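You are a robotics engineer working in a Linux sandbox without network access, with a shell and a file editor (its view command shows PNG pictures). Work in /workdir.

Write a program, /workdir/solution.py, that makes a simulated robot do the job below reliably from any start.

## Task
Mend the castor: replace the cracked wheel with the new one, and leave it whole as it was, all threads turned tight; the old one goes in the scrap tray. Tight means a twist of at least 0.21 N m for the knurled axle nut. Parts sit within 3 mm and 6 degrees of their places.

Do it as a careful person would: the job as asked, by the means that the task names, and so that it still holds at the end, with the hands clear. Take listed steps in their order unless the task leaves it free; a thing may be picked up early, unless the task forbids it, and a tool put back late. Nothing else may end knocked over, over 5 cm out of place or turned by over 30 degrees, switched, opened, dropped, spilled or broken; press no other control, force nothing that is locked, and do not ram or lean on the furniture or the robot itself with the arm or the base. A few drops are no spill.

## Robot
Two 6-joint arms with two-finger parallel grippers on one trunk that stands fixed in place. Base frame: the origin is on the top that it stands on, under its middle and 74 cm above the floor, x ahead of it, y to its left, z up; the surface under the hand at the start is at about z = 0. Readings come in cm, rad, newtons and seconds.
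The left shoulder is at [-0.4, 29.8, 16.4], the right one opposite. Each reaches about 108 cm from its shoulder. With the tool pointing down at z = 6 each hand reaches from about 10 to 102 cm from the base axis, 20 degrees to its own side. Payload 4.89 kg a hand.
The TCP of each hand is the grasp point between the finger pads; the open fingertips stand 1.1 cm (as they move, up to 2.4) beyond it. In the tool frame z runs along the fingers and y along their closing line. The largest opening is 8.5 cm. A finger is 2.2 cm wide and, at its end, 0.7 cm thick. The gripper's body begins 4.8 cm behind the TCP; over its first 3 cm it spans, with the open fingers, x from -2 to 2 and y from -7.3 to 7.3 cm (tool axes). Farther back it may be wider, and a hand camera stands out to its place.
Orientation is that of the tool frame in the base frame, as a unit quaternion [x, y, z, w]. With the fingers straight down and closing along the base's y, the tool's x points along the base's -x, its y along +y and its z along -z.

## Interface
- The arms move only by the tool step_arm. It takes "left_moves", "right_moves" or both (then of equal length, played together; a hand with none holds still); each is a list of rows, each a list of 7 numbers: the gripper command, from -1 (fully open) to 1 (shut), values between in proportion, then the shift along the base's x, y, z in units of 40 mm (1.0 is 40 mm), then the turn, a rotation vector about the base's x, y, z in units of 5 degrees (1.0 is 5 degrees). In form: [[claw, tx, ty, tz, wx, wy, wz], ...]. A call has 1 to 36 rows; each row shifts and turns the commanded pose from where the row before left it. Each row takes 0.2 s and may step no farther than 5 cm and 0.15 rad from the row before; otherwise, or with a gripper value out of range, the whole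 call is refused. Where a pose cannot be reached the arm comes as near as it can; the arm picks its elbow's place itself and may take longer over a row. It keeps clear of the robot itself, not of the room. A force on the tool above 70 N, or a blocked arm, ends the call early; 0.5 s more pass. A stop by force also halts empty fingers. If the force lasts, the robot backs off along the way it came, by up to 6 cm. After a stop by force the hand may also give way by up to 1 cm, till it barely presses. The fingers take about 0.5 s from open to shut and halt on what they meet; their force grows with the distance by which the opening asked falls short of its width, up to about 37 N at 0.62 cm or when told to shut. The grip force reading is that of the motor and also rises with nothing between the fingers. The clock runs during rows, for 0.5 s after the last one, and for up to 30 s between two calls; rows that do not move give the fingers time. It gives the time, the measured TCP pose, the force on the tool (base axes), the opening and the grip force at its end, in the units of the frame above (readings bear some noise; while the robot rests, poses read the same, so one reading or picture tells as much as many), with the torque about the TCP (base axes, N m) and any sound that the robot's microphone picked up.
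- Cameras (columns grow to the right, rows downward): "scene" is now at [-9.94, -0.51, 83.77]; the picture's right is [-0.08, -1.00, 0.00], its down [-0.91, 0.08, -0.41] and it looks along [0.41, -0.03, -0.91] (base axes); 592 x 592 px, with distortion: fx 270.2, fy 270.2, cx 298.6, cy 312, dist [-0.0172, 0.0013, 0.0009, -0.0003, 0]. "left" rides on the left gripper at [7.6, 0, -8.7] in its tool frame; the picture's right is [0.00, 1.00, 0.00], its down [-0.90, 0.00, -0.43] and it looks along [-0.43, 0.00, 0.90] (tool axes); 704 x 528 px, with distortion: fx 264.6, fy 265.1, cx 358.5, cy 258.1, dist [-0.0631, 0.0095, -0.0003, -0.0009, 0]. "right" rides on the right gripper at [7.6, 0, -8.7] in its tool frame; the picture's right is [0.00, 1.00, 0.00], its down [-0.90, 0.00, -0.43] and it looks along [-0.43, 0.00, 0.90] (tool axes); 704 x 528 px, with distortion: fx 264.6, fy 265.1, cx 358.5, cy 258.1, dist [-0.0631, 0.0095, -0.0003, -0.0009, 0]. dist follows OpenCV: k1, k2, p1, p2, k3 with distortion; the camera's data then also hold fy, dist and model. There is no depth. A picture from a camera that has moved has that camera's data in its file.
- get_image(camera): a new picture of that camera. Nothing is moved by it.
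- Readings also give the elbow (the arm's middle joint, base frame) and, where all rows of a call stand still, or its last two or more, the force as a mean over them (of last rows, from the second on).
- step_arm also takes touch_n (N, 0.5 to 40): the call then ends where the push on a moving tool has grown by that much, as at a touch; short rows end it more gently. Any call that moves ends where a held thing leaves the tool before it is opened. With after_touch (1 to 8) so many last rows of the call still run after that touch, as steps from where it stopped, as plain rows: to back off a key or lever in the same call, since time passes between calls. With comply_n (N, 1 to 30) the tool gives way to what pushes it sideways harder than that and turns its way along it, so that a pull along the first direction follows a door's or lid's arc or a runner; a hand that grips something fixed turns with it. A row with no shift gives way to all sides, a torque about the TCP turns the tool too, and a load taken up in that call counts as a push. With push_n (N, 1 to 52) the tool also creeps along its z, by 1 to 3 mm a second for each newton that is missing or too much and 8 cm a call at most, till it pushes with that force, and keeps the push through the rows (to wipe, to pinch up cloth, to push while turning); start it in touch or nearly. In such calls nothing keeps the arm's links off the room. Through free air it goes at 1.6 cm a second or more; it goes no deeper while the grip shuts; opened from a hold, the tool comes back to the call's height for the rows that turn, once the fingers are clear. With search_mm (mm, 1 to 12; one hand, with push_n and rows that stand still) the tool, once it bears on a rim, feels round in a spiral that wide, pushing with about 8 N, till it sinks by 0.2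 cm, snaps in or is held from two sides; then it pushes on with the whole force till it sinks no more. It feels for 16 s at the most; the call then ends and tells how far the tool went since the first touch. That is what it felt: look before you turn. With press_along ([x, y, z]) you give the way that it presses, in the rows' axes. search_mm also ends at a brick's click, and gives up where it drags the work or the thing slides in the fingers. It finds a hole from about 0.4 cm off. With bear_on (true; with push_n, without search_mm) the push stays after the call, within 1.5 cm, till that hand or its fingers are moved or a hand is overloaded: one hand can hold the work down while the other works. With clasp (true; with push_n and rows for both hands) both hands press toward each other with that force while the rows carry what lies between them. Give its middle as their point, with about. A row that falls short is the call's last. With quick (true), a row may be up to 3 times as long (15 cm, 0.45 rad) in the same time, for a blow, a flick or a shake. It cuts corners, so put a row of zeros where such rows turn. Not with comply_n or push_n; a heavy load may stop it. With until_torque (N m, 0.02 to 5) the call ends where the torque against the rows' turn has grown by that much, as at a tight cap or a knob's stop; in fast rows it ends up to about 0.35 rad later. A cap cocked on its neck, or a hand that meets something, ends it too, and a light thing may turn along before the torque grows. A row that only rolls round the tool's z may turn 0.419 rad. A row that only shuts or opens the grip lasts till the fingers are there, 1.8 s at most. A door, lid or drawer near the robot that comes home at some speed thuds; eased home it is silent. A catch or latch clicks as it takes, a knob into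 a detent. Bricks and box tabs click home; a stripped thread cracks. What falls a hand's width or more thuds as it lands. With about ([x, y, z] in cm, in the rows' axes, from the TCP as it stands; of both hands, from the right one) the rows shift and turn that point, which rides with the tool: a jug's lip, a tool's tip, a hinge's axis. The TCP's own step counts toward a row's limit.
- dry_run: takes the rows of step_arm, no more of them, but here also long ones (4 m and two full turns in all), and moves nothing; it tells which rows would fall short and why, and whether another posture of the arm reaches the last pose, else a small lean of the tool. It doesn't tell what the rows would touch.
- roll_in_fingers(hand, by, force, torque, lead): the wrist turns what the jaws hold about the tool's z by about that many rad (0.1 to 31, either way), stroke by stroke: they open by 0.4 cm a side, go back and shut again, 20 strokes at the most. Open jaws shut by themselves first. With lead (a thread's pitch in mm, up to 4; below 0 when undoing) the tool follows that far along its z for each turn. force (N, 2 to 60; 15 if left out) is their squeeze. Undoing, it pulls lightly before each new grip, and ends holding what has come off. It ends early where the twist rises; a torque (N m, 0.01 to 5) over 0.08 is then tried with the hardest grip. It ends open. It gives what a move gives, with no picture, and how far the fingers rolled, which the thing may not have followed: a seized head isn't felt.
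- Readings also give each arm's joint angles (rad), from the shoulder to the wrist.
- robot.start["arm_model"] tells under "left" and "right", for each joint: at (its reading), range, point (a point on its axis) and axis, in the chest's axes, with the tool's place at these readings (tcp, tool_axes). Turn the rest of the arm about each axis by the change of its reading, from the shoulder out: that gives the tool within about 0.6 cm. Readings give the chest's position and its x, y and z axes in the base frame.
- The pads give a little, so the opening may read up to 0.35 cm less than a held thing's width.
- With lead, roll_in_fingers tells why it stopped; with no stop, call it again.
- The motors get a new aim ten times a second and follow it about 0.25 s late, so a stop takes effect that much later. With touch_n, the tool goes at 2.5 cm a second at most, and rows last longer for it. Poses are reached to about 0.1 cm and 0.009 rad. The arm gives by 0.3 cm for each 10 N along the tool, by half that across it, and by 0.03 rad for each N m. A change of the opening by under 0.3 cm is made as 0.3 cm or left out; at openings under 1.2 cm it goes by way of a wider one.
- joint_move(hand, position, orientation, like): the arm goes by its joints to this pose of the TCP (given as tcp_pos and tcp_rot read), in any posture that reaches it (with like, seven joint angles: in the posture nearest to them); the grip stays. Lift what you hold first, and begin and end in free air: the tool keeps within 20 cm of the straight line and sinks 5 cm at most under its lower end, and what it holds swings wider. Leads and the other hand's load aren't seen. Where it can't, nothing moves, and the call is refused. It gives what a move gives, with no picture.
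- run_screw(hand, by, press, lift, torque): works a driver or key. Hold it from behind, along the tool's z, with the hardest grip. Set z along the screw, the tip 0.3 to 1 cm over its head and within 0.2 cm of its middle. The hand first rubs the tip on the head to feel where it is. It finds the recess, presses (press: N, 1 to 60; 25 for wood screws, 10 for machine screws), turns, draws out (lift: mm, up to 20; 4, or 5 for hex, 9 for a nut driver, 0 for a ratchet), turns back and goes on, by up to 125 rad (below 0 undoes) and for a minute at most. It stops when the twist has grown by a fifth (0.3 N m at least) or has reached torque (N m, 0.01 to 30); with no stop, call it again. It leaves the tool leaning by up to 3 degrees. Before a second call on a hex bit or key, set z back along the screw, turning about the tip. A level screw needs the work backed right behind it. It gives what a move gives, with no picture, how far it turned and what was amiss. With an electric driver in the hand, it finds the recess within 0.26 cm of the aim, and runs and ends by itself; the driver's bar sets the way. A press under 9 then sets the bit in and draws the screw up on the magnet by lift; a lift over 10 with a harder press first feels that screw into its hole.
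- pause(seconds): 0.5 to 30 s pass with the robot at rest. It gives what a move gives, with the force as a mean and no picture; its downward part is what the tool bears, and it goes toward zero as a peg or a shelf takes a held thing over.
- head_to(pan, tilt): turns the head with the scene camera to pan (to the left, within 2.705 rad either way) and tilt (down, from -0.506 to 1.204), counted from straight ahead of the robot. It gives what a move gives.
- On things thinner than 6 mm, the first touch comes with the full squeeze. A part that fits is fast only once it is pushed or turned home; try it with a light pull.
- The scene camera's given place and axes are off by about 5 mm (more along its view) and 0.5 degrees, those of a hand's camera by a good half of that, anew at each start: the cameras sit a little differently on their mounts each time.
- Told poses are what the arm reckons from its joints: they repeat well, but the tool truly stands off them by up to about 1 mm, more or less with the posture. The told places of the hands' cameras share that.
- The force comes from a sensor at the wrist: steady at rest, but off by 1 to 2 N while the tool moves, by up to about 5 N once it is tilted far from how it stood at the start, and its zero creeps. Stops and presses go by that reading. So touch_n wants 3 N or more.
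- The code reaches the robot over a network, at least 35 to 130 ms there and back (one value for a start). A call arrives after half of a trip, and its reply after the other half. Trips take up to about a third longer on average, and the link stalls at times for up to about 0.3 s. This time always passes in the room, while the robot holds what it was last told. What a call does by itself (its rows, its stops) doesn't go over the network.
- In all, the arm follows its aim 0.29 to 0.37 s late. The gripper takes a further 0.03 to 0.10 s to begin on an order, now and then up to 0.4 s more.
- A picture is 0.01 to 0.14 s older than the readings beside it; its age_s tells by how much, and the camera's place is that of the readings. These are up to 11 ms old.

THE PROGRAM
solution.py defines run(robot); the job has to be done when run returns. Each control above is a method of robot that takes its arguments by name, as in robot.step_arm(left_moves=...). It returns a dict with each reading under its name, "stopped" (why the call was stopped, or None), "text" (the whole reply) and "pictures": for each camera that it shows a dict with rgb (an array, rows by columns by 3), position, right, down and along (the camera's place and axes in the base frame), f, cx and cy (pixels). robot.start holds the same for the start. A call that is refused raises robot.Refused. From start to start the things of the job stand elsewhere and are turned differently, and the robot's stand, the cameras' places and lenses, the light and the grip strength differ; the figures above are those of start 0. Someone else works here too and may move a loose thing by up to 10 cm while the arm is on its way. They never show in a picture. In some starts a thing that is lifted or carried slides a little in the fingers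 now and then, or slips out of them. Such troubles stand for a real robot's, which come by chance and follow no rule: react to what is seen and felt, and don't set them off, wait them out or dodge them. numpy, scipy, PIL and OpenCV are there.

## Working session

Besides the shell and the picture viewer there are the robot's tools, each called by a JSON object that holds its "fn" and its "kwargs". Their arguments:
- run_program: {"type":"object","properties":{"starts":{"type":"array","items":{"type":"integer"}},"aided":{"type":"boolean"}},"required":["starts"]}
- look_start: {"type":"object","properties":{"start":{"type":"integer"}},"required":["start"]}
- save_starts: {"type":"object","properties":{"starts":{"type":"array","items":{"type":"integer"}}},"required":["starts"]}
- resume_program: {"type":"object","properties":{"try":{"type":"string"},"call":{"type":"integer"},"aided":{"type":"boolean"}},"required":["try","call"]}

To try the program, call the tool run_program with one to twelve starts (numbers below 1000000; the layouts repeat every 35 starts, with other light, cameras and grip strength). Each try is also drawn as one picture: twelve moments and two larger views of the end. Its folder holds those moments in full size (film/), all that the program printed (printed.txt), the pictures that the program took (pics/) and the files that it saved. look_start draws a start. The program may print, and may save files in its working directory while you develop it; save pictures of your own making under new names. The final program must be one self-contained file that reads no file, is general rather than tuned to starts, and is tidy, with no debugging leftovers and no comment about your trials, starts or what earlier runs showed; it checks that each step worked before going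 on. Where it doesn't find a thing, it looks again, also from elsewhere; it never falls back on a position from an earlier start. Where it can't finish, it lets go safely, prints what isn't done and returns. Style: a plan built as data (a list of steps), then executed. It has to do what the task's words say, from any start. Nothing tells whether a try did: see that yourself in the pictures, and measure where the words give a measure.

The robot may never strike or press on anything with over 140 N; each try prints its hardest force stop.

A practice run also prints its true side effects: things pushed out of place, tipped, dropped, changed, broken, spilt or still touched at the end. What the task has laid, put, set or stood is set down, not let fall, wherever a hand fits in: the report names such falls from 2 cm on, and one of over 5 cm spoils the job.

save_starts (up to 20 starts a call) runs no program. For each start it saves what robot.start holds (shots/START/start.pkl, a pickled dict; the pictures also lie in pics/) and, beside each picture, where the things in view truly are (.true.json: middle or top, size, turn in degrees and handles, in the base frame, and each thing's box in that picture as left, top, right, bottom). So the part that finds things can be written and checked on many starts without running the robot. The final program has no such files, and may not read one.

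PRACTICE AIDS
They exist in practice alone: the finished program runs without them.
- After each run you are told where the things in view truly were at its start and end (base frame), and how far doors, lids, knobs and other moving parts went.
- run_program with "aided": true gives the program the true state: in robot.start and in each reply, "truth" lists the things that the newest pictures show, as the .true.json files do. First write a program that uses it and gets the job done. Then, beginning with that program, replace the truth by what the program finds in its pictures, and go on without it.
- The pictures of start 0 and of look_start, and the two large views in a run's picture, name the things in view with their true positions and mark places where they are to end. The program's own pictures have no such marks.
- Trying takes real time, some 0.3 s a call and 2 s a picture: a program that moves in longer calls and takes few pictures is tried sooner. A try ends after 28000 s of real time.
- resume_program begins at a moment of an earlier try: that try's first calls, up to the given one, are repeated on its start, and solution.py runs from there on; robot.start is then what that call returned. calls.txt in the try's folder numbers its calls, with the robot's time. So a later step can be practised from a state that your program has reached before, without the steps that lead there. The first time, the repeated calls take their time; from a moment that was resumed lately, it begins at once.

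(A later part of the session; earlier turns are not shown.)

View /tmp/a.png

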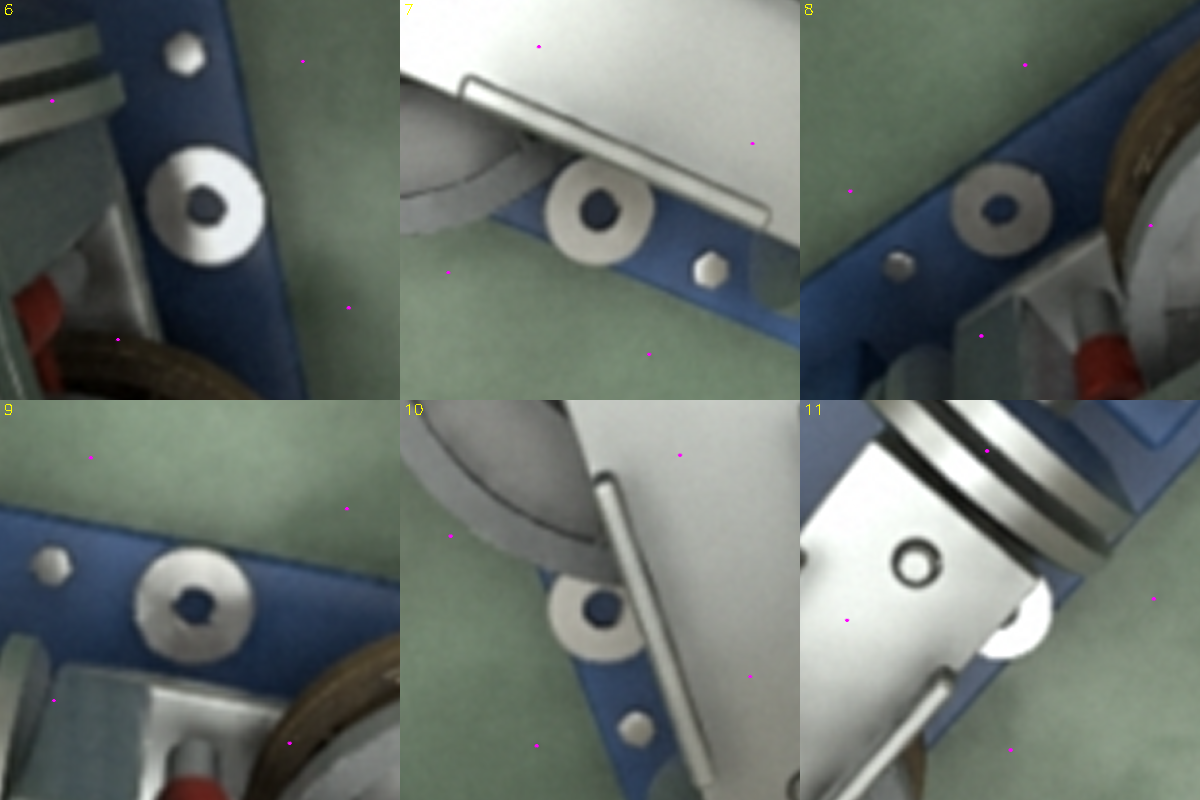

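```bash
cd /workdir && wc -l src/*.py && cat src/10_geometry.py src/20_shapes.py src/25_parts.py
```

```text
  268 src/10_geometry.py
   94 src/20_shapes.py
  114 src/25_parts.py
  208 src/30_view.py
   89 src/35_fallen.py
   38 src/40_table.py
  149 src/50_arm.py
  709 src/60_job.py
   57 src/70_plan.py
 1726 total
import functools
import itertools
from dataclasses import dataclass, field
from typing import Callable

import cv2
import numpy as np
from scipy import ndimage, optimize, spatial
from scipy.spatial.transform import Rotation

UP = np.array([0.0, 0.0, 1.0])


class Trouble(Exception):
    """A step did not work."""


# ---------------------------------------------------------------- poses (4 x 4 matrices, cm)

def pose(place=(0, 0, 0), turn=(0, 0, 0)):
    matrix = np.eye(4)
    matrix[:3, :3] = Rotation.from_rotvec(turn).as_matrix()
    matrix[:3, 3] = place
    return matrix


def level(x, y, z, yaw=0.0):
    return pose((x, y, z), (0, 0, yaw))


def leaning(angle):
    """A turn about the fingers' closing line; above zero it lifts the hand's camera."""
    return pose(turn=(0, angle, 0))


def at_height(matrix, z):
    return level(0, 0, z - matrix[2, 3]) @ matrix


def raised(matrix, by):
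    return level(0, 0, by) @ matrix


def carry(matrix, points):
    return np.asarray(points, float) @ matrix[:3, :3].T + matrix[:3, 3]


def inverse(matrix):
    return np.linalg.inv(matrix)


def yaw_of(matrix):
    return np.arctan2(matrix[1, 0], matrix[0, 0])


def tilt_of(matrix):
    return np.arccos(np.clip(matrix[2, 2], -1, 1))


def slant_of(matrix):
    """What is left of a pose's turn once its yaw is taken out, as a rotation vector."""
    return turn_of(level(0, 0, 0, -yaw_of(matrix)) @ matrix)


def turn_of(matrix):
    return Rotation.from_matrix(matrix[:3, :3]).as_rotvec()


def wrap(angle):
    return (angle + np.pi) % (2 * np.pi) - np.pi


def turns(count):
    return np.arange(count) * 2 * np.pi / count


def distance(a, b):
    """Distance between two poses in the table's plane."""
    return float(np.hypot(*(a - b)[:2, 3]))


def clear_of(points, poses, margin):
    """Which points are farther than the margin from all these poses, in the table's plane."""
    return np.all([np.hypot(*(points - where[:3, 3])[:, :2].T) > margin for where in poses]
                  + [np.ones(len(points), bool)], axis=0)


def alike(a, b):
    change = inverse(a) @ b
    return np.linalg.norm(change[:3, 3]) < 1.0 and np.linalg.norm(turn_of(change)) < 0.3


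# ---------------------------------------------------------------- shapes

class Shape:
    """Edges that show in pictures, solids that hide them, and points of known colour."""

    SPACING = 0.2

    def __init__(self):
        self.points = self.tangents = self.facings = np.zeros((0, 3))
        self.solids = []
        self.patches = []

    def _edge(self, points, tangents, facings=0.0):
        self.points = np.vstack([self.points, points])
        self.tangents = np.vstack([self.tangents, np.broadcast_to(tangents, points.shape)])
        self.facings = np.vstack([self.facings, np.broadcast_to(facings, points.shape)])
        return self

    def circle(self, radius, z, x=0.0, wall=0):
        """With wall, it shows only where its wall, which faces outward (1) or inward (-1), faces the eye."""
        angle = turns(int(np.clip(2 * np.pi * radius / self.SPACING, 24, 90)))
        outward = np.c_[np.cos(angle), np.sin(angle), 0 * angle]
        return self._edge((x, 0, z) + radius * outward, np.cross(UP, outward), wall * outward)

    def line(self, a, b):
        a, b = np.array(a, float), np.array(b, float)
        length = np.linalg.norm(b - a)
        count = int(np.clip(length / self.SPACING, 4, 40))
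        return self._edge(a + np.outer((np.arange(count) + 1) / (count + 1), b - a), (b - a) / length)

    def rectangle(self, xs, ys, z):
        corners = [(xs[0], ys[0], z), (xs[1], ys[0], z), (xs[1], ys[1], z), (xs[0], ys[1], z)]
        for a, b in zip(corners, corners[1:] + corners[:1]):
            self.line(a, b)
        return self

    def cylinder(self, radius, zs, x=0.0, rims=()):
        self.solids.append((np.array([x - radius, -radius, zs[0]]), np.array([x + radius, radius, zs[1]]), True))
        for z in rims:
            self.circle(radius, z, x)
        return self

    def box(self, xs, ys, zs, rims=()):
        low, high = np.sort([xs, ys, zs], axis=1).T
        self.solids.append((low, high, False))
        for z in rims:
            self.rectangle(xs, ys, z)
        return self

    def patch(self, colour, points):
        self.patches.append((colour, np.array(points, float)))
        return self

    def band(self, colour, radius, z, count=12):
        angle = turns(count)
        return self.patch(colour, np.c_[radius * np.cos(angle), radius * np.sin(angle), np.full(count, z)])

    def area(self, colour, xs, ys, z):
        return self.patch(colour, [(x, y, z) for x in xs for y in ys])

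    def add(self, other, z):
        """Takes in another shape, raised by z."""
        self._edge(other.points + z * UP, other.tangents, other.facings)
        self.solids += [(low + z * UP, high + z * UP, is_round) for low, high, is_round in other.solids]
        return self

    def wireframe(self):
        """A shape with all the edges of the solids."""
        shape = Shape()
        for low, high, is_round in self.solids:
            xs, ys, zs = zip(low, high)
            if is_round:
                shape.cylinder(high[1], zs, np.mean(xs), rims=zs)
            else:
                shape.box(xs, ys, zs, rims=zs)
                for x, y in itertools.product(xs, ys):
                    shape.line((x, y, zs[0]), (x, y, zs[1]))
        return shape

    def padded(self, margin):
        shape = Shape()
        shape.solids = [(low - margin, high + margin, is_round) for low, high, is_round in self.solids]
        return shape

    def surface(self):
        """Points all over the solids, at most 1 cm apart."""
        found = []
        for low, high, is_round in self.solids:
            axes = [np.linspace(-1, 1, int(size) + 3) for size in high - low]
            unit = np.stack(np.meshgrid(*axes), -1).reshape(-1, 3)
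            unit = unit[np.abs(unit).max(axis=1) == 1]
            if is_round:
                unit[:, :2] /= np.maximum(np.hypot(*unit[:, :2].T), 1)[:, None]
            found.append((low + high) / 2 + unit * (high - low) / 2)
        return np.vstack(found)

    def facing_up(self, where):
        """The patches, cut down to their points that show from straight above in this pose."""
        up = where[2, :3]
        return [(colour, points[~self.hides(points + 0.15 * up, 1e3 * up)]) for colour, points in self.patches]

    @property
    def colour(self):
        return self.patches[0][0]

    def coloured(self, where):
        """Its points of its main colour that show from above in this pose."""
        return np.vstack([points for colour, points in self.facing_up(where) if colour == self.colour])

    def gap(self, points):
        """Least distance of points from the solids, but for those solids that they all stay above."""
        least = np.inf
        for low, high, is_round in self.solids:
            if high[2] + 0.05 > points[:, 2].min():
                off, half = np.abs(points - (low + high) / 2), (high - low) / 2
                if is_round:
                    off[:, 0], off[:, 1] = np.hypot(off[:, 0], off[:, 1]), 0
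                least = min(least, np.linalg.norm(np.maximum(off - half, 0), axis=1).min())
        return least

    def contains(self, points):
        return self.hides(points, points + 1e-3 * UP)

    def hides(self, points, eye):
        """Which points lie behind a solid as seen from the eye, all in the shape's frame."""
        ray = eye - points
        ray = np.where(np.abs(ray) < 1e-9, 1e-9, ray)
        hidden = np.zeros(len(points), bool)
        for low, high, is_round in self.solids:
            ends = np.stack([(low + 0.01 - points) / ray, (high - 0.01 - points) / ray])
            enter, leave = ends.min(0).max(1), ends.max(0).min(1)
            if is_round:
                off = points[:, :2] - (low[:2] + high[:2]) / 2
                square = (ray[:, :2] ** 2).sum(1)
                middle = -(off * ray[:, :2]).sum(1) / square
                half = middle ** 2 - ((off ** 2).sum(1) - ((high[0] - low[0]) / 2 - 0.01) ** 2) / square
                half = np.where(half > 0, np.sqrt(np.abs(half)), -1.0)
                enter, leave = np.maximum(enter, middle - half), np.minimum(leave, middle + half)
            hidden |= np.maximum(enter, 0) < np.minimum(leave, 1)
        return hidden


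def fingertip(opening):
    """How far the fingertips stand beyond the TCP at this opening."""
    return float(np.interp(opening, [0, 2.0, 3.5, 4.5, 5.5, 6.5, 7.5, 8.5],
                           [2.36, 2.39, 2.29, 2.14, 1.96, 1.73, 1.44, 1.07]))


def gripper_shape(opening):
    """The gripper in the hand's frame: the tool's, turned so that z is up."""
    tip, half = -fingertip(opening), opening / 2
    shape = Shape().box((-3.9, 3.9), (-4.2, 4.2), (7.4, 14)).box((-2.1, 2.1), (-4.5, 4.5), (4.7, 9))
    for side in (-1, 1):
        shape.box((-1.25, 1.25), (side * (half - 0.12), side * (half + 0.95)), (tip - 0.15, tip + 4.0))
        shape.box((-1.3, 1.3), (side * half, side * (half + 1.8)), (tip + 1.2, tip + 4.2))
        shape.box((-2.1, 2.1), (side * (half - 0.2), side * (half + 3.4)), (tip + 3.6, 9))
        shape.box((-2.1, 2.1), (side * 0.6, side * 7.4), (tip + 5.6, 9))
    return shape


@functools.cache
def hand_points(opening):
    """Points all over the gripper, its camera and the wrist."""
    shape = gripper_shape(opening).cylinder(6.5, (13, 30))
    for out, back in ((8.4, 7.6), (9.6, 9.2), (11, 11.3)):
        shape.box((-out, 0), (-3.2, 3.2), (back, 14))
    return np.maximum(shape.surface, (-np.inf, -np.inf, -fingertip(opening)))


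def mast_shape():
    """The foot of the robot's head, and its pole, which leans back."""
    shape = Shape().cylinder(5.0, (0, 10)).box((-15, 8.5), (-3.2, 3.2), (9, 13))
    for z in range(13, 50, 4):
        shape.cylinder(2.3, (z, z + 4), x=1.5 - 0.23 * z)
    return shape


# ---------------------------------------------------------------- the castor and its parts
# A part's origin is at its foot, in the middle of its axle hole; x points to the castor's swivel.

def nut_shape():
    shape = Shape().cylinder(1.49, (0, 1.5), rims=(0, 1.5)).circle(0.46, 1.5).circle(0.46, 0)
    return shape.band("brass", 1.0, 1.5).band("table", 2.5, 0)


def washer_shape():
    """On edge, its faces mirror the table, and only the top of its rim shows its colour."""
    shape = Shape().cylinder(1.3, (0, 0.48), rims=(0, 0.48)).circle(0.5, 0.48).circle(0.5, 0)
    return shape.band("steel", 0.9, 0.44).area("steel", (-1.2,), (0, -0.3, 0.3), 0.24).band("table", 2.0, 0)


def plate_shape():
    shape = Shape().box((-1.77, 9.5), (-1.77, 1.77), (0, 0.63), rims=(0.35, 0.63))
    for side in (-1, 1):
        shape.box((2.3, 7.29), (side * 1.46, side * 1.75), (0.63, 1.45), rims=(1.45,))
    shape.circle(0.45, 0.63).circle(0.41, 0.63, x=8.4)
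    shape.area("steel", (-1.2, 1.2, 3, 5, 7, 9), (-1.0, 1.0), 0.63)
    return shape.area("table", (-1, 1.5, 4, 6.5, 9), (-2.9, 2.9), 0).area("table", (-2.6, 10.3), (-1, 1), 0)


def overturned_plate():
    shape = plate_shape().wireframe()
    for z in (0, 0.63):
        shape.circle(0.45, z).circle(0.41, z, x=8.4)
    shape.area("steel", (3, 5, -1.2, 1.2, 7, 9), (-1.0, 1.0), 0.05)
    return shape.area("steel", (3, 5, -1, 1, 7, 9), (-1.7, 1.7), 0.3).area("steel", (3, 4.8, 6.6), (-1.7, 1.7), 1.1)


def guard_shape():
    shape = Shape().cylinder(2.39, (0, 1.0), rims=(0.08, 1.0)).circle(0.58, 1.0)
    return shape.band("black", 1.6, 1.0).band("table", 3.3, 0)


def overturned_guard():
    shape = Shape().cylinder(2.39, (0.8, 1.0)).circle(2.39, 0).circle(2.39, 0.95, wall=1).circle(0.56, 0.8)
    return shape.circle(2.05, 0, wall=-1).circle(2.05, 0.75, wall=-1).band("black", 1.6, 0.6)


def wheel_shape(colour):
    shape = Shape().cylinder(5.0, (1.0, 1.8), rims=(1.0, 1.8)).circle(4.35, 1.8)
    shape.cylinder(1.9, (0, 2.74), rims=(2.74,)).circle(1.27, 2.74).circle(0.58, 2.74)
    return shape.band(colour, 2.8, 1.8, 10).band(colour, 4.4, 1.8, 14).band("table", 6.6, 0, 16)


def brake_shape():
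    shape = Shape().box((-4.63, -2.33), (-2.1, 2.1), (0.28, 1.87), rims=(0.28, 1.87))
    shape.line((-3.96, -2.1, 1.87), (-3.96, 2.1, 1.87))
    shape.box((-2.6, -0.9), (-0.85, 0.85), (0.8, 1.27)).box((1.1, 5.4), (-0.6, 0.6), (0.8, 1.27))
    for side in (-1, 1):
        shape.line((1.3, side * 0.6, 1.27), (5.2, side * 0.6, 1.27))
    shape.cylinder(1.4, (0.8, 1.27), rims=(1.27,)).circle(0.57, 1.27)
    shape.cylinder(0.82, (0, 2.0), x=6.02, rims=(2.0,)).circle(0.28, 2.0, x=6.02)
    shape.area("red", (-3.1,), (-1.5, -0.5, 0.5, 1.5), 1.87).area("red", (-1.6, 1.6, 2.6, 3.6, 4.6), (0,), 1.27)
    return shape.area("table", (2.5, 4.0, 6.0), (-1.9, 1.9), 0)


def frame_shape():
    """What stays on the table: base plate, post, swivel, clamp block and axle."""
    shape = Shape().box((-4.05, 16.55), (-4.54, 4.54), (0, 0.5), rims=(0, 0.5))
    shape.box((7.4, 9.4), (-1.7, 1.7), (0.5, 9.35), rims=(9.35,))
    shape.box((12.0, 15.0), (-2.3, 2.3), (0.5, 8.0))
    shape.box((9.4, 11.3), (-3.3, 3.3), (2.6, 9.3)).box((-1.8, 9.4), (-1.8, 1.8), (0.5, 2.5))
    shape.box((14.6, 16.4), (-0.9, 0.9), (5.0, 6.9))
    shape.cylinder(2.4, (2.5, 3.5)).cylinder(0.55, (2.5, 11.6)).cylinder(0.55, (2.5, 7.2), x=6.0)
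    shape.area("blue", (5.5, 8, 12.5, 15.5), (-3.8, 3.8), 0.5).area("blue", (13, 14.2), (-1.5, 1.5), 8.0)
    return shape.area("table", (-2, 3, 8, 13), (-7.5, 7.5), 0).area("table", (-7.5,), (-3, 3), 0)


def castor_shape(parts):
    """The whole castor, with these parts on their seats."""
    shape = frame_shape()
    for part in parts:
        shape.add(part.shape, part.seat)
    shape.band("brass", 0.9, 12.2).band("grey", 4.0, 8.2)
    return shape.area("steel", (3, 5, 7, 9), (-0.8, 0.8), 10.1)


def tray_shape():
    shape = Shape().box((-8, 8), (-8, 8), (0, 0.4))
    for side in (-1, 1):
        shape.box((side * 7.6, side * 8), (-8, 8), (0, 4)).box((-8, 8), (side * 7.6, side * 8), (0, 4))
        shape.line((side * 7.95, -7, 4), (side * 7.95, 7, 4)).line((-7, side * 7.95, 4), (7, side * 7.95, 4))
        shape.area("table", (side * 11,), (-5, 0, 5), 0).area("table", (-5, 0, 5), (side * 11,), 0)
        shape.area("yellow", (side * 6.6,), (-6.6, 0, 6.6), 3).area("yellow", (0,), (side * 6.6,), 3)
    return shape


MAST, FRAME = mast_shape(), frame_shape()
JOINT = Shape().cylinder(4.5, (-4.5, 4.5)).surface[::3]


PLAY = 1.3               # how much wider than a part the jaws open for it
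LEANS = (0, 0.2, -0.2, 0.4, -0.4, 0.6, -0.6, 0.8, -0.85, 1.0)


@dataclass(eq=False)
class Part:
    name: str
    shape: Shape
    seat: float = 0.0        # height of its foot on the axle
    width: float = 0.0       # between the fingers
    bite: float = 0.0        # height of the fingertips above its foot
    faces: tuple = ()        # heights of the faces by which it is gripped when it stands on edge
    grip_x: float = 0.0      # where it is gripped, from its axle hole
    is_round: bool = True
    overturned: Shape = None  # how it looks on edge and upside down; None if either face may be up
    place: str = "seat"      # seat, axle (above its seat), hand, table, tray, astray (seen elsewhere) or lost
    where: np.ndarray = None

    @property
    def grip(self):
        """The hand's pose in the part's frame."""
        return level(self.grip_x, 0, self.bite + fingertip(self.width))

    @property
    def height(self):
        return self.shape.surface[:, 2].max()

    @property
    def pinch(self):
        """The point midway between those that the fingers press on."""
        return level(self.grip_x, 0, (self.bite + self.height) / 2)

    def lowest(self, where):
        return carry(where, self.shape.surface)[:, 2].min()

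    def looks(self, where):
        """The shape by which it is known in this pose."""
        return self.overturned if self.overturned and tilt_of(where) > 1.0 else self.shape

    def attitudes(self):
        """The ways in which it may lie on something after a fall, as poses over its middle."""
        if self.is_round:
            ways = [(0, 0, 1), (0, 0.4, 6), (0, 0.95, 12), (0, np.pi / 2, 16)]
            ways += [(np.pi, 0, 1), (np.pi, 0.4, 6)] if self.overturned else []
        else:
            ways = [(0, 0, 36), (0, 0.3, 36), (0, -0.3, 36), (np.pi / 2, 0, 36), (-np.pi / 2, 0, 36)]
            ways += [(np.pi, pitch, 36) for pitch in (0, 0.3, -0.3)] if self.overturned else []
        for roll, pitch, count in ways:
            for yaw in turns(count):
                turned = level(0, 0, 0, yaw) @ leaning(pitch) @ pose(turn=(roll, 0, 0))
                points = carry(turned, self.shape.surface)
                yield level(*-(points.min(0) + points.max(0))[:2] / 2, -points[:, 2].min()) @ turned

    def lean_to_level(self, hand):
        """The lean to which a hand that grips it from this pose must go to bring it level."""
        axis = self.where[:3, 2] @ hand[:3, :3]
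        axis *= 1 if self.overturned or axis[2] >= 0 else -1
        return -np.arctan2(axis[0], axis[2])

    def side_grips(self, yaws):
        """Poses of the hand across the part's width, each with how far from square it would then be held."""
        axis, place = self.where[:3, 2], (self.where @ self.pinch)[:3, 3]
        depth = (self.height - self.bite) / 2
        place[2] = max(place[2], self.lowest(self.where) + min(self.bite, 0.2) + depth)
        closing = np.cross(UP, axis) if self.is_round else self.where[:3, 1]
        exact = list(np.arctan2(-closing[0], closing[1]) + turns(2)) if closing[:2].any() else []
        for yaw in exact + (yaws if self.is_round and abs(axis[2]) > 0.93 else []):
            frame = level(*place, yaw)
            aside = abs(axis @ frame[:3, 1])
            for lean in {*LEANS, np.clip(-self.lean_to_level(frame), min(LEANS), max(LEANS))} if aside < 0.8 else ():
                hand = pinching(frame, lean, self.width, depth)
                needed = self.lean_to_level(hand)
                yield max(0.8 * needed, -needed) + aside, hand

    def face_grips(self):
        """Poses of the hand on the faces of a part that stands on edge."""
        axis = self.where[:3, 2]
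        for closing in (axis, -axis) if abs(axis[2]) < 0.6 else ():
            along = np.cross(closing, UP) / np.hypot(*closing[:2])
            frame = self.where @ level(self.grip_x, 0, np.mean(self.faces))
            frame[:3, :3] = np.c_[along, closing, np.cross(along, closing)]
            frame = frame @ level(0, 0, self.shape.surface[:, 1].max() - 0.8)
            for lean in LEANS:
                yield 1.5 + abs(lean), pinching(frame, lean, np.ptp(self.faces), 0.8)

    def grips(self, yaws):
        """All the ways to pinch it where it lies, the squarest first: (how far from square, hand pose, width)."""
        grips = [(*grip, self.width) for grip in self.side_grips(yaws)]
        grips += [(*grip, np.ptp(self.faces)) for grip in self.face_grips()]
        return [(askew, hand, width) for askew, hand, width in sorted(grips, key=lambda grip: round(grip[0], 3))
                if self.shape.gap(carry(inverse(self.where) @ hand, hand_points(width + PLAY))) > 0.05]


def pinching(frame, lean, width, depth):
    """The pose of a leaning hand that pinches at a frame's origin, with the fingertips at most depth below it."""
    inward = np.clip(0.5 * depth / max(abs(np.sin(lean)), 1e-6), 0.5, 1.1)
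    upward = (depth - inward * abs(np.sin(lean))) / np.cos(lean)
    return frame @ leaning(lean) @ level(np.sign(lean) * (inward - 1.1), 0, fingertip(width) - upward)


def make_parts():
    parts = [
        Part("cracked wheel", wheel_shape("brown"), 2.88, 3.78, 2.12, (1.0, 1.8)),
        Part("brake block", brake_shape(), 4.95, 4.2, 0.5, (0.28, 1.87), -3.55, False),
        Part("outer wheel", wheel_shape("grey"), 6.26, 3.78, 2.12, (1.0, 1.8)),
        Part("thread guard", guard_shape(), 8.25, 4.76, 0.2, (0, 1.0), overturned=overturned_guard()),
        Part("fork plate", plate_shape(), 9.4, 3.6, 0.2, (0, 1.55), 4.2, False, overturned_plate()),
        Part("washer", washer_shape(), 10.12, 2.65, 0.08, (0, 0.48)),
        Part("nut", nut_shape(), 10.63, 2.96, 0.3, (0, 1.5)),
        Part("new wheel", wheel_shape("grey"), 2.88, 3.78, 2.12, (1.0, 1.8), place="table"),
    ]
    return {part.name: part for part in parts}
```

```bash
cd /workdir && cat src/35_fallen.py src/40_table.py
```

```text
def likely_poses(shape, attitude, views, spots, seen):
    """Of the spots, the two on which a shape in this attitude best fits the colours and edges of the views."""
    weights = seen / np.maximum(seen.sum(axis=0), 1)
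    coloured = carry(attitude, shape.coloured(attitude))
    for points, least in ((coloured[:1], 0.3), (coloured, 0.6)):
        share = sum(weight * view.likeness(shape.colour, spots[:, None] + points).mean(axis=1)
                    for view, weight in zip(views, weights))
        keep = np.flatnonzero(share > least)
        if not len(keep):
            return []
        spots, weights, share = spots[keep], weights[:, keep], share[keep]
    skip = len(shape.points) // 50 + 1
    points, ahead = (carry(attitude, (shape.points + step * shape.tangents)[::skip]) for step in (0, 0.05))
    merit = np.zeros(len(spots))
    for view, weight in zip(views, weights):
        pixels = view.project(spots[:, None] + points)
        strength = view.edge_strength(pixels, across(view.project(spots[:, None] + ahead) - pixels), 1.3)
        merit += weight * share * (strength / (strength + 0.05)).mean(axis=1)
    first = spots[merit.argmax()]
    second = spots[(merit * (np.linalg.norm(spots - first, axis=1) > 1.5)).argmax()]
    return [level(*spot) @ attitude for spot in (first, second)]


def resting_spots(middle, radius, things):
    """Points on the table and on the tops of things, within radius of the middle."""
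    cells = np.mgrid[-radius:radius:0.25, -radius:radius:0.25, 0:1].reshape(3, -1).T
    cells = cells[np.hypot(*cells[:, :2].T) < radius] + (*middle[:2, 3], 0)
    spots = [cells]
    for shape, where in things:
        local = carry(inverse(where), cells)[:, :2]
        for low, high, _ in shape.solids:
            spots.append(cells[((local > low[:2]) & (local < high[:2])).all(axis=1)] + (where[2, 3] + high[2]) * UP)
    return np.vstack(spots)


def can_rest(part, where, things):
    """Whether a part in this pose stays out of the table and the things, and doesn't balance high up on one."""
    points, lowest = carry(where, part.shape.surface), part.lowest(where)
    inside = sum(shape.padded(-0.1).contains(carry(inverse(at), points)).mean() for shape, at in things)
    return inside < 0.3 and lowest > -0.35 and (lowest < 1.0 or abs(where[2, 2]) > 0.7)


def in_the_open(view, points, things, table):
    """Which points show against the table or something flat on it."""
    eye = view.camera[:3, 3]
    behind = eye + (points - eye) * (eye[2] - 0.85) / (eye[2] - points[:, 2:])
    return view.sees(behind, [(shape.padded(0.3), at) for shape, at in things]) & (table.from_unknown(behind) > 2)


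@dataclass(order=True)
class Sighting:
    sure: bool               # whether it is more than a chance likeness of what was there before
    support: float
    where: np.ndarray = field(compare=False)


def find_fallen(part, views, spots, things, table, guesses=()):
    """Sightings of a part that lies anyhow, on one of the spots or near a guess; the best first."""
    enough = min(len(views), 2)

    def support(share, where):
        """Weighs the share of edges that are borne out by how many are in view."""
        return share ** 2 * sum(len(outline(view, part.looks(where), where, things)[0]) for view in views)

    def shortlist(spots, guesses=()):
        seen = np.array([view.sees(spots + min(part.height, 1.0) * UP, things) for view in views])
        guesses = [*guesses, *(guess for attitude in part.attitudes()
                               for guess in likely_poses(part.looks(attitude), attitude, views, spots, seen))]
        guesses.sort(key=lambda guess: -support(agreement(part.looks(guess), views, guess, things, reach=3), guess))
        return guesses[:7]

    def stands_out(shape, where):
        points = carry(where, shape.coloured(where))
        return sum(np.sum(view.likeness(shape.colour, points) * in_the_open(view, points, things, table))
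                   for view in views) > 0.7 * enough * len(points)

    clear = sum(in_the_open(view, spots + UP, things, table) for view in views) >= enough
    guesses, found = shortlist(spots[clear]) + shortlist(spots[~clear], guesses), []
    for guess, (sink, tilt, trust) in itertools.product(guesses, ((0.03, 1e-6, 1.0), (0.4, 0.2, 0.88))):
        shape, pivot = part.looks(guess), inverse(guess) @ level(*(guess @ part.pinch)[:3, 3])
        where, _ = align(shape, views, about(guess, pivot), (0.5, 0.5, sink, tilt, tilt, 0.1), 4, things)
        share = np.mean(sorted(agreement(shape, [view], where, things) for view in views)[-enough:])
        merit = trust * share * colour_fit(shape, views, where, things, surroundings=False)
        if merit > 0.35 + 0.05 * enough and can_rest(part, where, things):
            weight = support(merit, where)
            found.append(Sighting(bool(weight > 100 * enough or stands_out(shape, where)), weight, where))
    return sorted(found, reverse=True)


# ---------------------------------------------------------------- the table

class Table:
    """Where bare table has been seen, and where something unknown stands, which counts as tall."""

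    TALL = 28.0

    def __init__(self):
        self.cells = np.moveaxis(np.mgrid[-15:100, -80:81, 0:1], 0, -1)[:, :, 0].astype(float)
        self.bare = np.zeros(self.cells.shape[:2], bool)
        self.covered = self.bare.copy()
        self.unknown = spatial.cKDTree(np.zeros((0, 2)))

    def note(self, view, things):
        """Takes in a view; things are the (shape, pose) of what is known to be there."""
        seen = view.sees(self.cells.reshape(-1, 3), things).reshape(self.bare.shape)
        self.bare |= seen & (view.likeness("table", self.cells) > 0.5)
        self.covered = (self.covered | seen) & ~self.bare
        self.covered &= spatial.cKDTree(surfaces(things)[:, :2]).query(self.cells[..., :2])[0] > 2.5
        self.unknown = spatial.cKDTree(self.cells[ndimage.binary_opening(self.covered, np.ones((3, 3)))][:, :2])

    def from_unknown(self, points):
        """How far points are from anything unknown, up to 5 cm."""
        away = np.minimum(self.unknown.query(points[:, :2], distance_upper_bound=5)[0], 5)
        return np.where(points[:, 2] < self.TALL, away, 5)

    def room(self, things, points):
        """How far points are from anything but bare table, and from anything that is high."""
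        known = surfaces(things)
        holes = self.cells[ndimage.binary_opening(~self.bare, np.ones((2, 2)))]
        return [spatial.cKDTree(np.vstack([others[:, :2], self.unknown.data])).query(points[..., :2])[0]
                for others in (np.vstack([known, holes]), known[known[:, 2] > 5])]


def surfaces(things):
    return np.vstack([carry(where, shape.surface) for shape, where in things])
```

```bash
cd /workdir && sed -n 1,380p src/60_job.py
```

```text
# ---------------------------------------------------------------- the job

CRUISE = 18.0            # TCP height at which a held part clears the castor
HIGH = 32.0              # TCP height at which the hand clears everything on the table
AXLE_TIP = 11.65
PITCH = 0.125
STROKE = 5.2             # turn of the wrist between two grips on the nut
TIGHT = 0.21             # N m
APPROACH = 5.0           # length of the hand's straight way in and out
AGREEMENT = 0.35         # share of a shape's edges that a picture must bear out
FAINT = 0.25             # the same where the shape's place is known beforehand

# Shifts and turns with which a part is tried when it catches on the axle or on a pin.
NUDGES = [(0, 0, 0), (-0.08, 0, 0), (0.08, 0, 0), (0, 0.08, 0), (0, -0.08, 0), (-0.16, 0, 0), (0.16, 0, 0),
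          (0, 0, 0.015), (0, 0, -0.015), (-0.28, 0, 0), (0.28, 0, 0)]


class Job:
    def __init__(self, robot):
        self.robot = robot
        self.arms = {side: Arm(robot, side) for side in ("left", "right")}
        self.arm = None
        self.table = Table()
        self.parts = make_parts()
        self.tray = Part("scrap tray", tray_shape(), is_round=False, place="table")
        self.castor = None
        self.first_views, self.bad_places, self.bad_grips = [], [], []
        self.sightings, self.beliefs = [], []    # of the part that is missing
        self.held = self.in_hand = None
        self.width = 0.0         # of the held part between the fingers
        self.hold_seen = False   # whether a picture has borne out in_hand
        self.rounds = 0          # of views round a place

    # ------------------------------------------------------------ what is where

    def seat(self, part):
        return raised(self.castor, part.seat)

    def place_castor(self, where):
        self.castor = where
        for part in self.parts.values():
            if part.place == "seat":
                part.where = self.seat(part)

    def things(self, but=None):
        """Shape and pose of all that is known to stand on the table."""
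        return [(MAST, np.eye(4)), (FRAME, self.castor)] + [
            (thing.shape, thing.where) for thing in [self.tray, *self.parts.values()]
            if thing is not but and thing.where is not None and thing.place not in ("hand", "lost")]

    def whole_castor(self):
        return castor_shape([part for part in self.parts.values() if part.place == "seat"])

    def overview(self):
        picture = self.robot.get_image(camera="scene")["pictures"]["scene"]
        return View(picture, told_pose(picture), np.zeros(6))

    def look(self):
        view = self.arm.look()
        if self.held:
            view.blockers.append((self.held.shape.padded(0.3), self.arm.hand @ self.in_hand))
        return view

    def refine(self, thing, view, guess):
        """Fits a thing that lies level to a view: its pose, and how well they agree."""
        spread = (0.5, 0.5, 1e-6 if thing.is_round else 0.1)
        return align(thing.shape, [view], lambda v: guess @ level(v[0], v[1], 0, v[2]), spread,
                     24 if thing is self.tray else 12, self.things(but=thing))

    def locate(self, thing, view, radius=16.0):
        """Looks for a thing on the table, within radius of its last place; None if the view doesn't show it."""
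        middle, others = self.castor if thing.where is None else thing.where, self.things(but=thing)
        step = np.clip(thing.shape.points[:, 1].max() / 5, 0.3, 0.6)
        yaws = yaw_of(middle) + turns(1 if thing.is_round else 48)
        guesses = [guess for _, guess in search(thing.shape, [view], middle[:2, 3], radius, yaws, step, count=4)]
        best, best_merit = None, 0.0
        for guess in guesses + ([] if thing.where is None else [thing.where]):
            if all(distance(guess, where) > 3 for _, where in others):
                where, share = self.refine(thing, view, guess)
                colours = colour_fit(thing.shape, [view], where, others)
                merit = share * colours - 0.002 * distance(where, middle)
                if share > AGREEMENT and colours > 0.75 and merit > best_merit:
                    best, best_merit = where, merit
        return best

    def lookouts(self, thing):
        """Goes from one high place to the next, the nearest to a thing's last place first; gives their views."""
        last = self.castor if thing.where is None else thing.where
        spots = [self.arm.from_polar(self.arm.polar(self.castor)[0] + aside, reach, HIGH, roll)
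                 for aside, reach, roll in ((0, 35, 0), (0.7, 46, 0), (-0.7, 46, 0), (0, 35, 1.6), (0, 35, -1.6),
                                            (-0.7, 46, 2.8), (0.7, 46, 2.8), (0, 35, 2.8))]
        for spot in sorted(spots, key=lambda spot: distance(spot, last)):
            if self.arm.reaches(self.route(spot)):
                self.travel(spot)
                yield self.look()

    def hunt(self, thing):
        """Searches the whole table for a thing that stands on it."""
        for view in self.lookouts(thing):
            where = self.locate(thing, view, radius=60.0)
            if where is not None:
                thing.where = where
                return self.table.note(view, self.things())
        raise Trouble(f"the {thing.name} is nowhere to be seen")

    def shows_on_seat(self, part, views):
        others, spread = self.things(but=part), (0.05, 0.05, 0.05, 1e-6 if part.is_round else 0.01)
        where, share = align(part.shape, views, lambda v: self.seat(part) @ level(*v), spread, 0, others)
        return (share * colour_fit(part.shape, views, where, others, surroundings=False) > 0.3
                and abs(where[2, 3] - part.seat) < 0.25)

    def spots(self, middle, radius, things):
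        """Where a fallen part may rest within radius of the middle, clear of anything unknown."""
        spots = resting_spots(middle, radius, things)
        return spots[(self.table.from_unknown(spots) > 0.8) & clear_of(spots, self.doubted(), 1.5)]

    def doubted(self):
        """Places at which the missing part was more than once believed to be, and yet wasn't to be had."""
        return [where for where in self.beliefs if sum(distance(where, other) < 1 for other in self.beliefs) > 1]

    def views_round(self, middle):
        """Looks at a place from three sides, other ones each time."""
        views, rolls = [], np.array([-2.1, 0, 2.1]) + (0, 0.7, -0.7)[self.rounds % 3]
        self.rounds += 1
        for roll in rolls[::-1] if self.arm.polar(self.arm.aim)[3] > 0 else rolls:
            over = [self.arm.rolled(at_height(middle, z), roll) for z in (CRUISE, HIGH)]
            over += [self.arm.rolled(at_height(self.castor, HIGH), roll)]
            self.travel(self.best_pose(over, self.arm.opening, wanted=1.0))
            views.append(self.look())
        return views

    def inspections(self, part):
        """Looks closely at a part's last place, then wherever a wider view hints at it; gives each place and its views."""
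        searched, near = [part.where], self.views_round(part.where)
        yield part.where, near
        for views in itertools.chain([near], ([view] for view in self.lookouts(part))):
            spots = self.spots(part.where, 50.0, [])
            for hint in find_fallen(part, views, spots[clear_of(spots, searched, 8)], self.things(), self.table)[:1]:
                searched.append(hint.where)
                yield hint.where, self.views_round(hint.where)

    def believe(self, part, where):
        """Takes a part to lie in this pose."""
        self.beliefs.append(where)
        upright, flat = tilt_of(where) < 0.15, level(*where[:3, 3], yaw_of(where))
        if upright and distance(where, self.castor) < 0.4:
            part.place, part.where = "axle", level(*self.castor[:2, 3], max(where[2, 3], part.seat), yaw_of(where))
        elif upright and where[2, 3] < 0.2:
            clear = self.table.room(self.things(), carry(flat, part.shape.points))[0].min() > 1.5
            part.place, part.where = "table" if clear else "astray", at_height(flat, 0)
        else:
            part.place, part.where = "astray", flat if tilt_of(where) < 0.08 else where

    def best_sighting(self):
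        return max((sighting for sighting in self.sightings
                    if all(distance(sighting.where, where) > 1 for where in self.doubted())), default=None)

    def find(self, part):
        """Finds a part that has fallen, or isn't where it was; a doubtful sighting counts once all else is searched."""
        self.arm.jaws(8.5)
        self.sightings = [sighting for sighting in self.sightings if not sighting.sure]
        on_axle = [at_height(self.castor, z) for z in np.arange(part.seat, AXLE_TIP, 0.3)]
        for middle, views in self.inspections(part):
            if self.shows_on_seat(part, views):
                part.place, part.where = "seat", self.seat(part)
                return
            things = self.things()
            self.sightings += find_fallen(part, views, self.spots(middle, 14.0, things), things, self.table, on_axle)
            best = self.best_sighting()
            if best and best.sure:
                break
        if not best:
            self.beliefs.clear()
            raise Trouble(f"the {part.name} is nowhere to be seen")
        self.believe(part, best.where)

    # ------------------------------------------------------------ moving about

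    def gap(self, hands, opening, but=None, load=np.zeros((0, 3))):
        """How near the hand at these poses, and points that ride with it, come to anything."""
        points = np.vstack([np.vstack([self.arm.body(hand, opening), carry(hand, load)]) for hand in hands])
        return min(self.table.from_unknown(points).min(),
                   *(shape.gap(carry(inverse(where), points)) for shape, where in self.things(but)))

    def over_table(self, hand, opening):
        """How far all of the arm but the fingers stays above the table."""
        points = self.arm.body(hand, opening)
        return points[np.linalg.norm(points - hand[:3, 3], axis=1) > opening / 2 + 4, 2].min()

    def route(self, goal):
        """Up, across and down to a pose; across at the lowest height that is clear."""
        start = self.arm.aim
        turn = abs(self.arm.polar(goal)[3] - self.arm.polar(start)[3]) + 2 * np.linalg.norm(slant_of(goal) - slant_of(start))
        count = int(distance(start, goal) / 4 + turn / 0.4) + 1
        load = carry(self.in_hand, self.held.shape.padded(1.0).surface) if self.held else np.zeros((0, 3))
        for height in (CRUISE, HIGH):
            ends = [at_height(end, max(end[2, 3], height)) for end in (start, goal)]
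            arc = self.arm.arc(*ends, count)
            if count == 1 or self.gap(arc[:-1], self.arm.opening, load=load) > 1.5:
                break
        return [ends[0], *arc, goal]

    def travel(self, goal):
        up, *arc, down = self.route(goal)
        if up[2, 3] > self.arm.hand[2, 3] + 0.5:
            self.arm.move(up)
        self.arm.move(*arc)
        if down[2, 3] < self.arm.hand[2, 3] - 0.5:
            self.arm.move(down)

    def best_pose(self, poses, opening, but=None, wanted=2.5):
        """The first of the hand's poses that it reaches and that leaves it the wanted room, else the roomiest."""
        tight = []
        for hand in poses:
            if abs(self.arm.polar(hand)[3]) > Arm.ROLL_LIMIT + 0.01 or self.over_table(hand, opening) < 0.5:
                continue
            way_in = [hand @ level(0, 0, back) for back in (APPROACH, APPROACH / 2, 0.3)]
            way_in += [at_height(way_in[0], z) for z in np.arange(CRUISE, way_in[0][2, 3], -3.0)]
            gap = min(self.gap(way_in, opening, but), *map(self.arm.room_to_fold, way_in))
            if gap >= wanted and self.arm.reaches(self.route(hand)):
                return hand
            if 0 < gap < wanted:
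                tight.append((gap, hand))
        for _, hand in sorted(tight, key=lambda entry: -entry[0]):
            if self.arm.reaches(self.route(hand)):
                return hand
        raise Trouble("no pose with room for the hand is in reach")

    def yaws_at(self, place, count):
        """Yaws all round, as far as the wrist turns at this place; the nearest to the castor's first."""
        yaws = [yaw_of(self.castor) + turn for turn in sorted(wrap(turns(count)), key=abs)]
        return [yaw for yaw in yaws if abs(self.arm.polar(level(*place, yaw))[3]) < Arm.ROLL_LIMIT]

    # ------------------------------------------------------------ getting ready

    def find_castor(self):
        """Finds the castor roughly, and with it the arm that is to work."""
        pan, tilt = self.robot.start["head pan, tilt"]
        self.first_views = [arm.look() for arm in self.arms.values()]
        for aside in (0.0, 0.4, -0.4):
            if aside:
                self.robot.head_to(pan=pan + aside, tilt=tilt - 0.1)
            self.first_views.append(self.overview())
            found = search(self.whole_castor(), self.first_views[-1:], (35, 0), 60, turns(48), step=0.6)
            if found and found[0][0] > 0.55:
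                self.place_castor(found[0][1])
                self.arm = self.arms["left" if self.castor[1, 3] > 0 else "right"]
                return
        raise Trouble("the castor is nowhere to be seen")

    def park_other_arm(self):
        arm = next(arm for arm in self.arms.values() if arm is not self.arm)
        lifted, heading = raised(arm.aim, 6), -arm.sign * 0.8
        arm.move(lifted, *arm.arc(lifted, arm.from_polar(heading, 32, 60, 0)),
                 arm.from_polar(heading, 45, 92, 0) @ leaning(-np.pi / 2))

    def survey(self):
        """Looks over the table from above the castor."""
        lifted = at_height(self.arm.aim, max(self.arm.aim[2, 3], HIGH + 2))
        self.arm.move(lifted, *self.arm.arc(lifted, at_height(self.castor, HIGH)))
        view, whole = self.look(), self.whole_castor()
        found = search(whole, [view], self.castor[:2, 3], 8, turns(96), step=0.3)
        if not found:
            raise Trouble("the hand's camera doesn't show the castor")
        self.place_castor(align(whole, [view], lambda v: found[0][1] @ level(v[0], v[1], 0, v[2]), (1, 1, 0.1))[0])
        loose = (self.tray, self.parts["new wheel"])
        for thing in loose:
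            thing.where = self.locate(thing, view, radius=55.0)
        for seen in [*self.first_views, view, self.overview()]:
            self.table.note(seen, self.things())
        for thing in loose:
            if thing.where is None:
                self.hunt(thing)

    def measure_castor(self):
        """Fits the castor's place and the camera's mount together to views from four sides."""
        views = []
        for roll in (2.34, 0.78, -0.78, -2.34):
            self.travel(self.arm.rolled(at_height(self.castor, CRUISE), roll))
            views.append(self.look())
        rough, mount = raised(self.castor, AXLE_TIP), self.arm.mount_correction

        def placing(values):
            mount[:] = values[:6]
            return rough @ pose((*values[6:8], 0), values[8:]) @ level(0, 0, -AXLE_TIP)

        fitted, share = align(self.whole_castor(), views, placing,
                              [0.3] * 3 + [0.008] * 3 + [0.5, 0.5, 0.004, 0.004, 0.05], span=18)
        if share < 0.45:
            raise Trouble("the close views of the castor don't agree")
        self.place_castor(level(*carry(fitted, AXLE_TIP * UP)[:2], 0, yaw_of(fitted)))

    # ------------------------------------------------------------ holding a part

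    def jaws_empty(self):
        return self.arm.opening < 0.25

    def jaws_fit(self, slack=0.0):
        return not self.jaws_empty() and -0.45 - slack < self.arm.opening - self.width < 0.25 + slack

    def open_for(self, width):
        self.width = width
        self.arm.jaws(width + PLAY)

    def grip(self, part):
        self.arm.jaws(0)
        if not self.jaws_fit(0.5 if part.place == "astray" else 0.0):
            self.open_for(self.width)
            part.place = "lost"
            raise Trouble(f"the jaws didn't shut on the {part.name}")
        self.held, part.place, self.hold_seen = part, "hand", False
        self.sightings, self.beliefs = [], []
        self.in_hand = inverse(self.arm.hand) @ part.where
        axis = self.in_hand[:3, 2]
        if part.is_round and abs(axis[1]) < 0.5:
            self.in_hand[:3, :3] = leaning(np.arctan2(axis[0], axis[2]))[:3, :3]

    def let_go(self, place, where):
        part, self.held = self.held, None
        part.place, part.where = place, where
        self.arm.jaws(max(self.width, self.arm.opening) + PLAY)

    def check_hold(self):
        """Measures how the part lies in the hand; its height and tilt change only if it has plainly slid."""
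        part, view, last = self.held, self.arm.look(), self.arm.hand @ self.in_hand
        if self.jaws_empty():
            raise Trouble(f"the {part.name} isn't in the hand")
        twist = 1e-6 if part.is_round else 0.03

        def fitted(swing, sink, tilt):
            guess = last @ part.pinch @ leaning(swing) @ inverse(part.pinch)
            return align(part.shape, [view], about(guess, part.pinch), (0.3, 0.3, sink, tilt, tilt, twist), span=18)

        self.hold_seen = False
        if tilt_of(self.in_hand) < 1.0 and self.jaws_fit():
            still, fits = fitted(0, 1e-6, 1e-6), [fitted(0, 0.4, 0.02)]
            if fits[0][1] < 0.5:
                fits += [fitted(swing, 0.4, 0.04) for swing in (0.15, -0.15, 0.35, -0.35, 0.6, -0.6)]
            where, share = max(fits, key=lambda fit: fit[1] ** 2 * len(outline(view, part.shape, fit[0])[0]))
            slide = inverse(last @ part.pinch) @ where @ part.pinch
            if share < still[1] + 0.17 or (abs(slide[2, 3]) < 0.22 and tilt_of(slide) < 0.035):
                where, share = still
            if share > FAINT:
                self.in_hand, self.hold_seen = inverse(self.arm.hand) @ where, True

    def holds_square(self):
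        """Whether the part is seen to lie in the hand well enough to go on the axle."""
        off = self.in_hand @ self.held.grip
        return (self.hold_seen and tilt_of(off) < 0.07 and abs(np.sin(yaw_of(off))) < 0.2
                and (np.abs(off[:3, 3]) < (0.8, 0.8, 0.45)).all())

    def hand_for(self, where):
        """The upright hand's pose that brings the held part to this place and yaw."""
        turned = level(0, 0, 0, yaw_of(where) - (0 if self.held.is_round else yaw_of(self.in_hand)))
        return level(*(where[:3, 3] - carry(turned, self.in_hand[:3, 3]))) @ turned

    def lower_round(self, part, hand):
        """Lowers the open fingers round a part; for a thin one, until they feel what it lies on."""
        thin = part.bite < 0.15
        for _ in range(3):
            way = (inverse(self.arm.aim) @ hand)[2, 3] - 0.4 * thin
            touched = self.arm.feel(self.arm.aim @ level(0, 0, way), step=0.1 if thin else 0.3)
            short = (inverse(hand) @ self.arm.hand)[2, 3]
            if touched:
                self.arm.move(self.arm.aim @ level(0, 0, 0.2))
            if short < 0.3:
                return
            if touched:
                break
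            self.arm.aim = self.arm.hand
        part.place = "lost"
        raise Trouble(f"the fingers didn't get down round the {part.name}")

    def reach_round(self, part, yaw):
        """Brings the open fingers round a part that is on the axle."""
        hand = level(*(part.where @ part.grip)[:3, 3], yaw)
        self.open_for(part.width)
        self.travel(at_height(hand, CRUISE))
```

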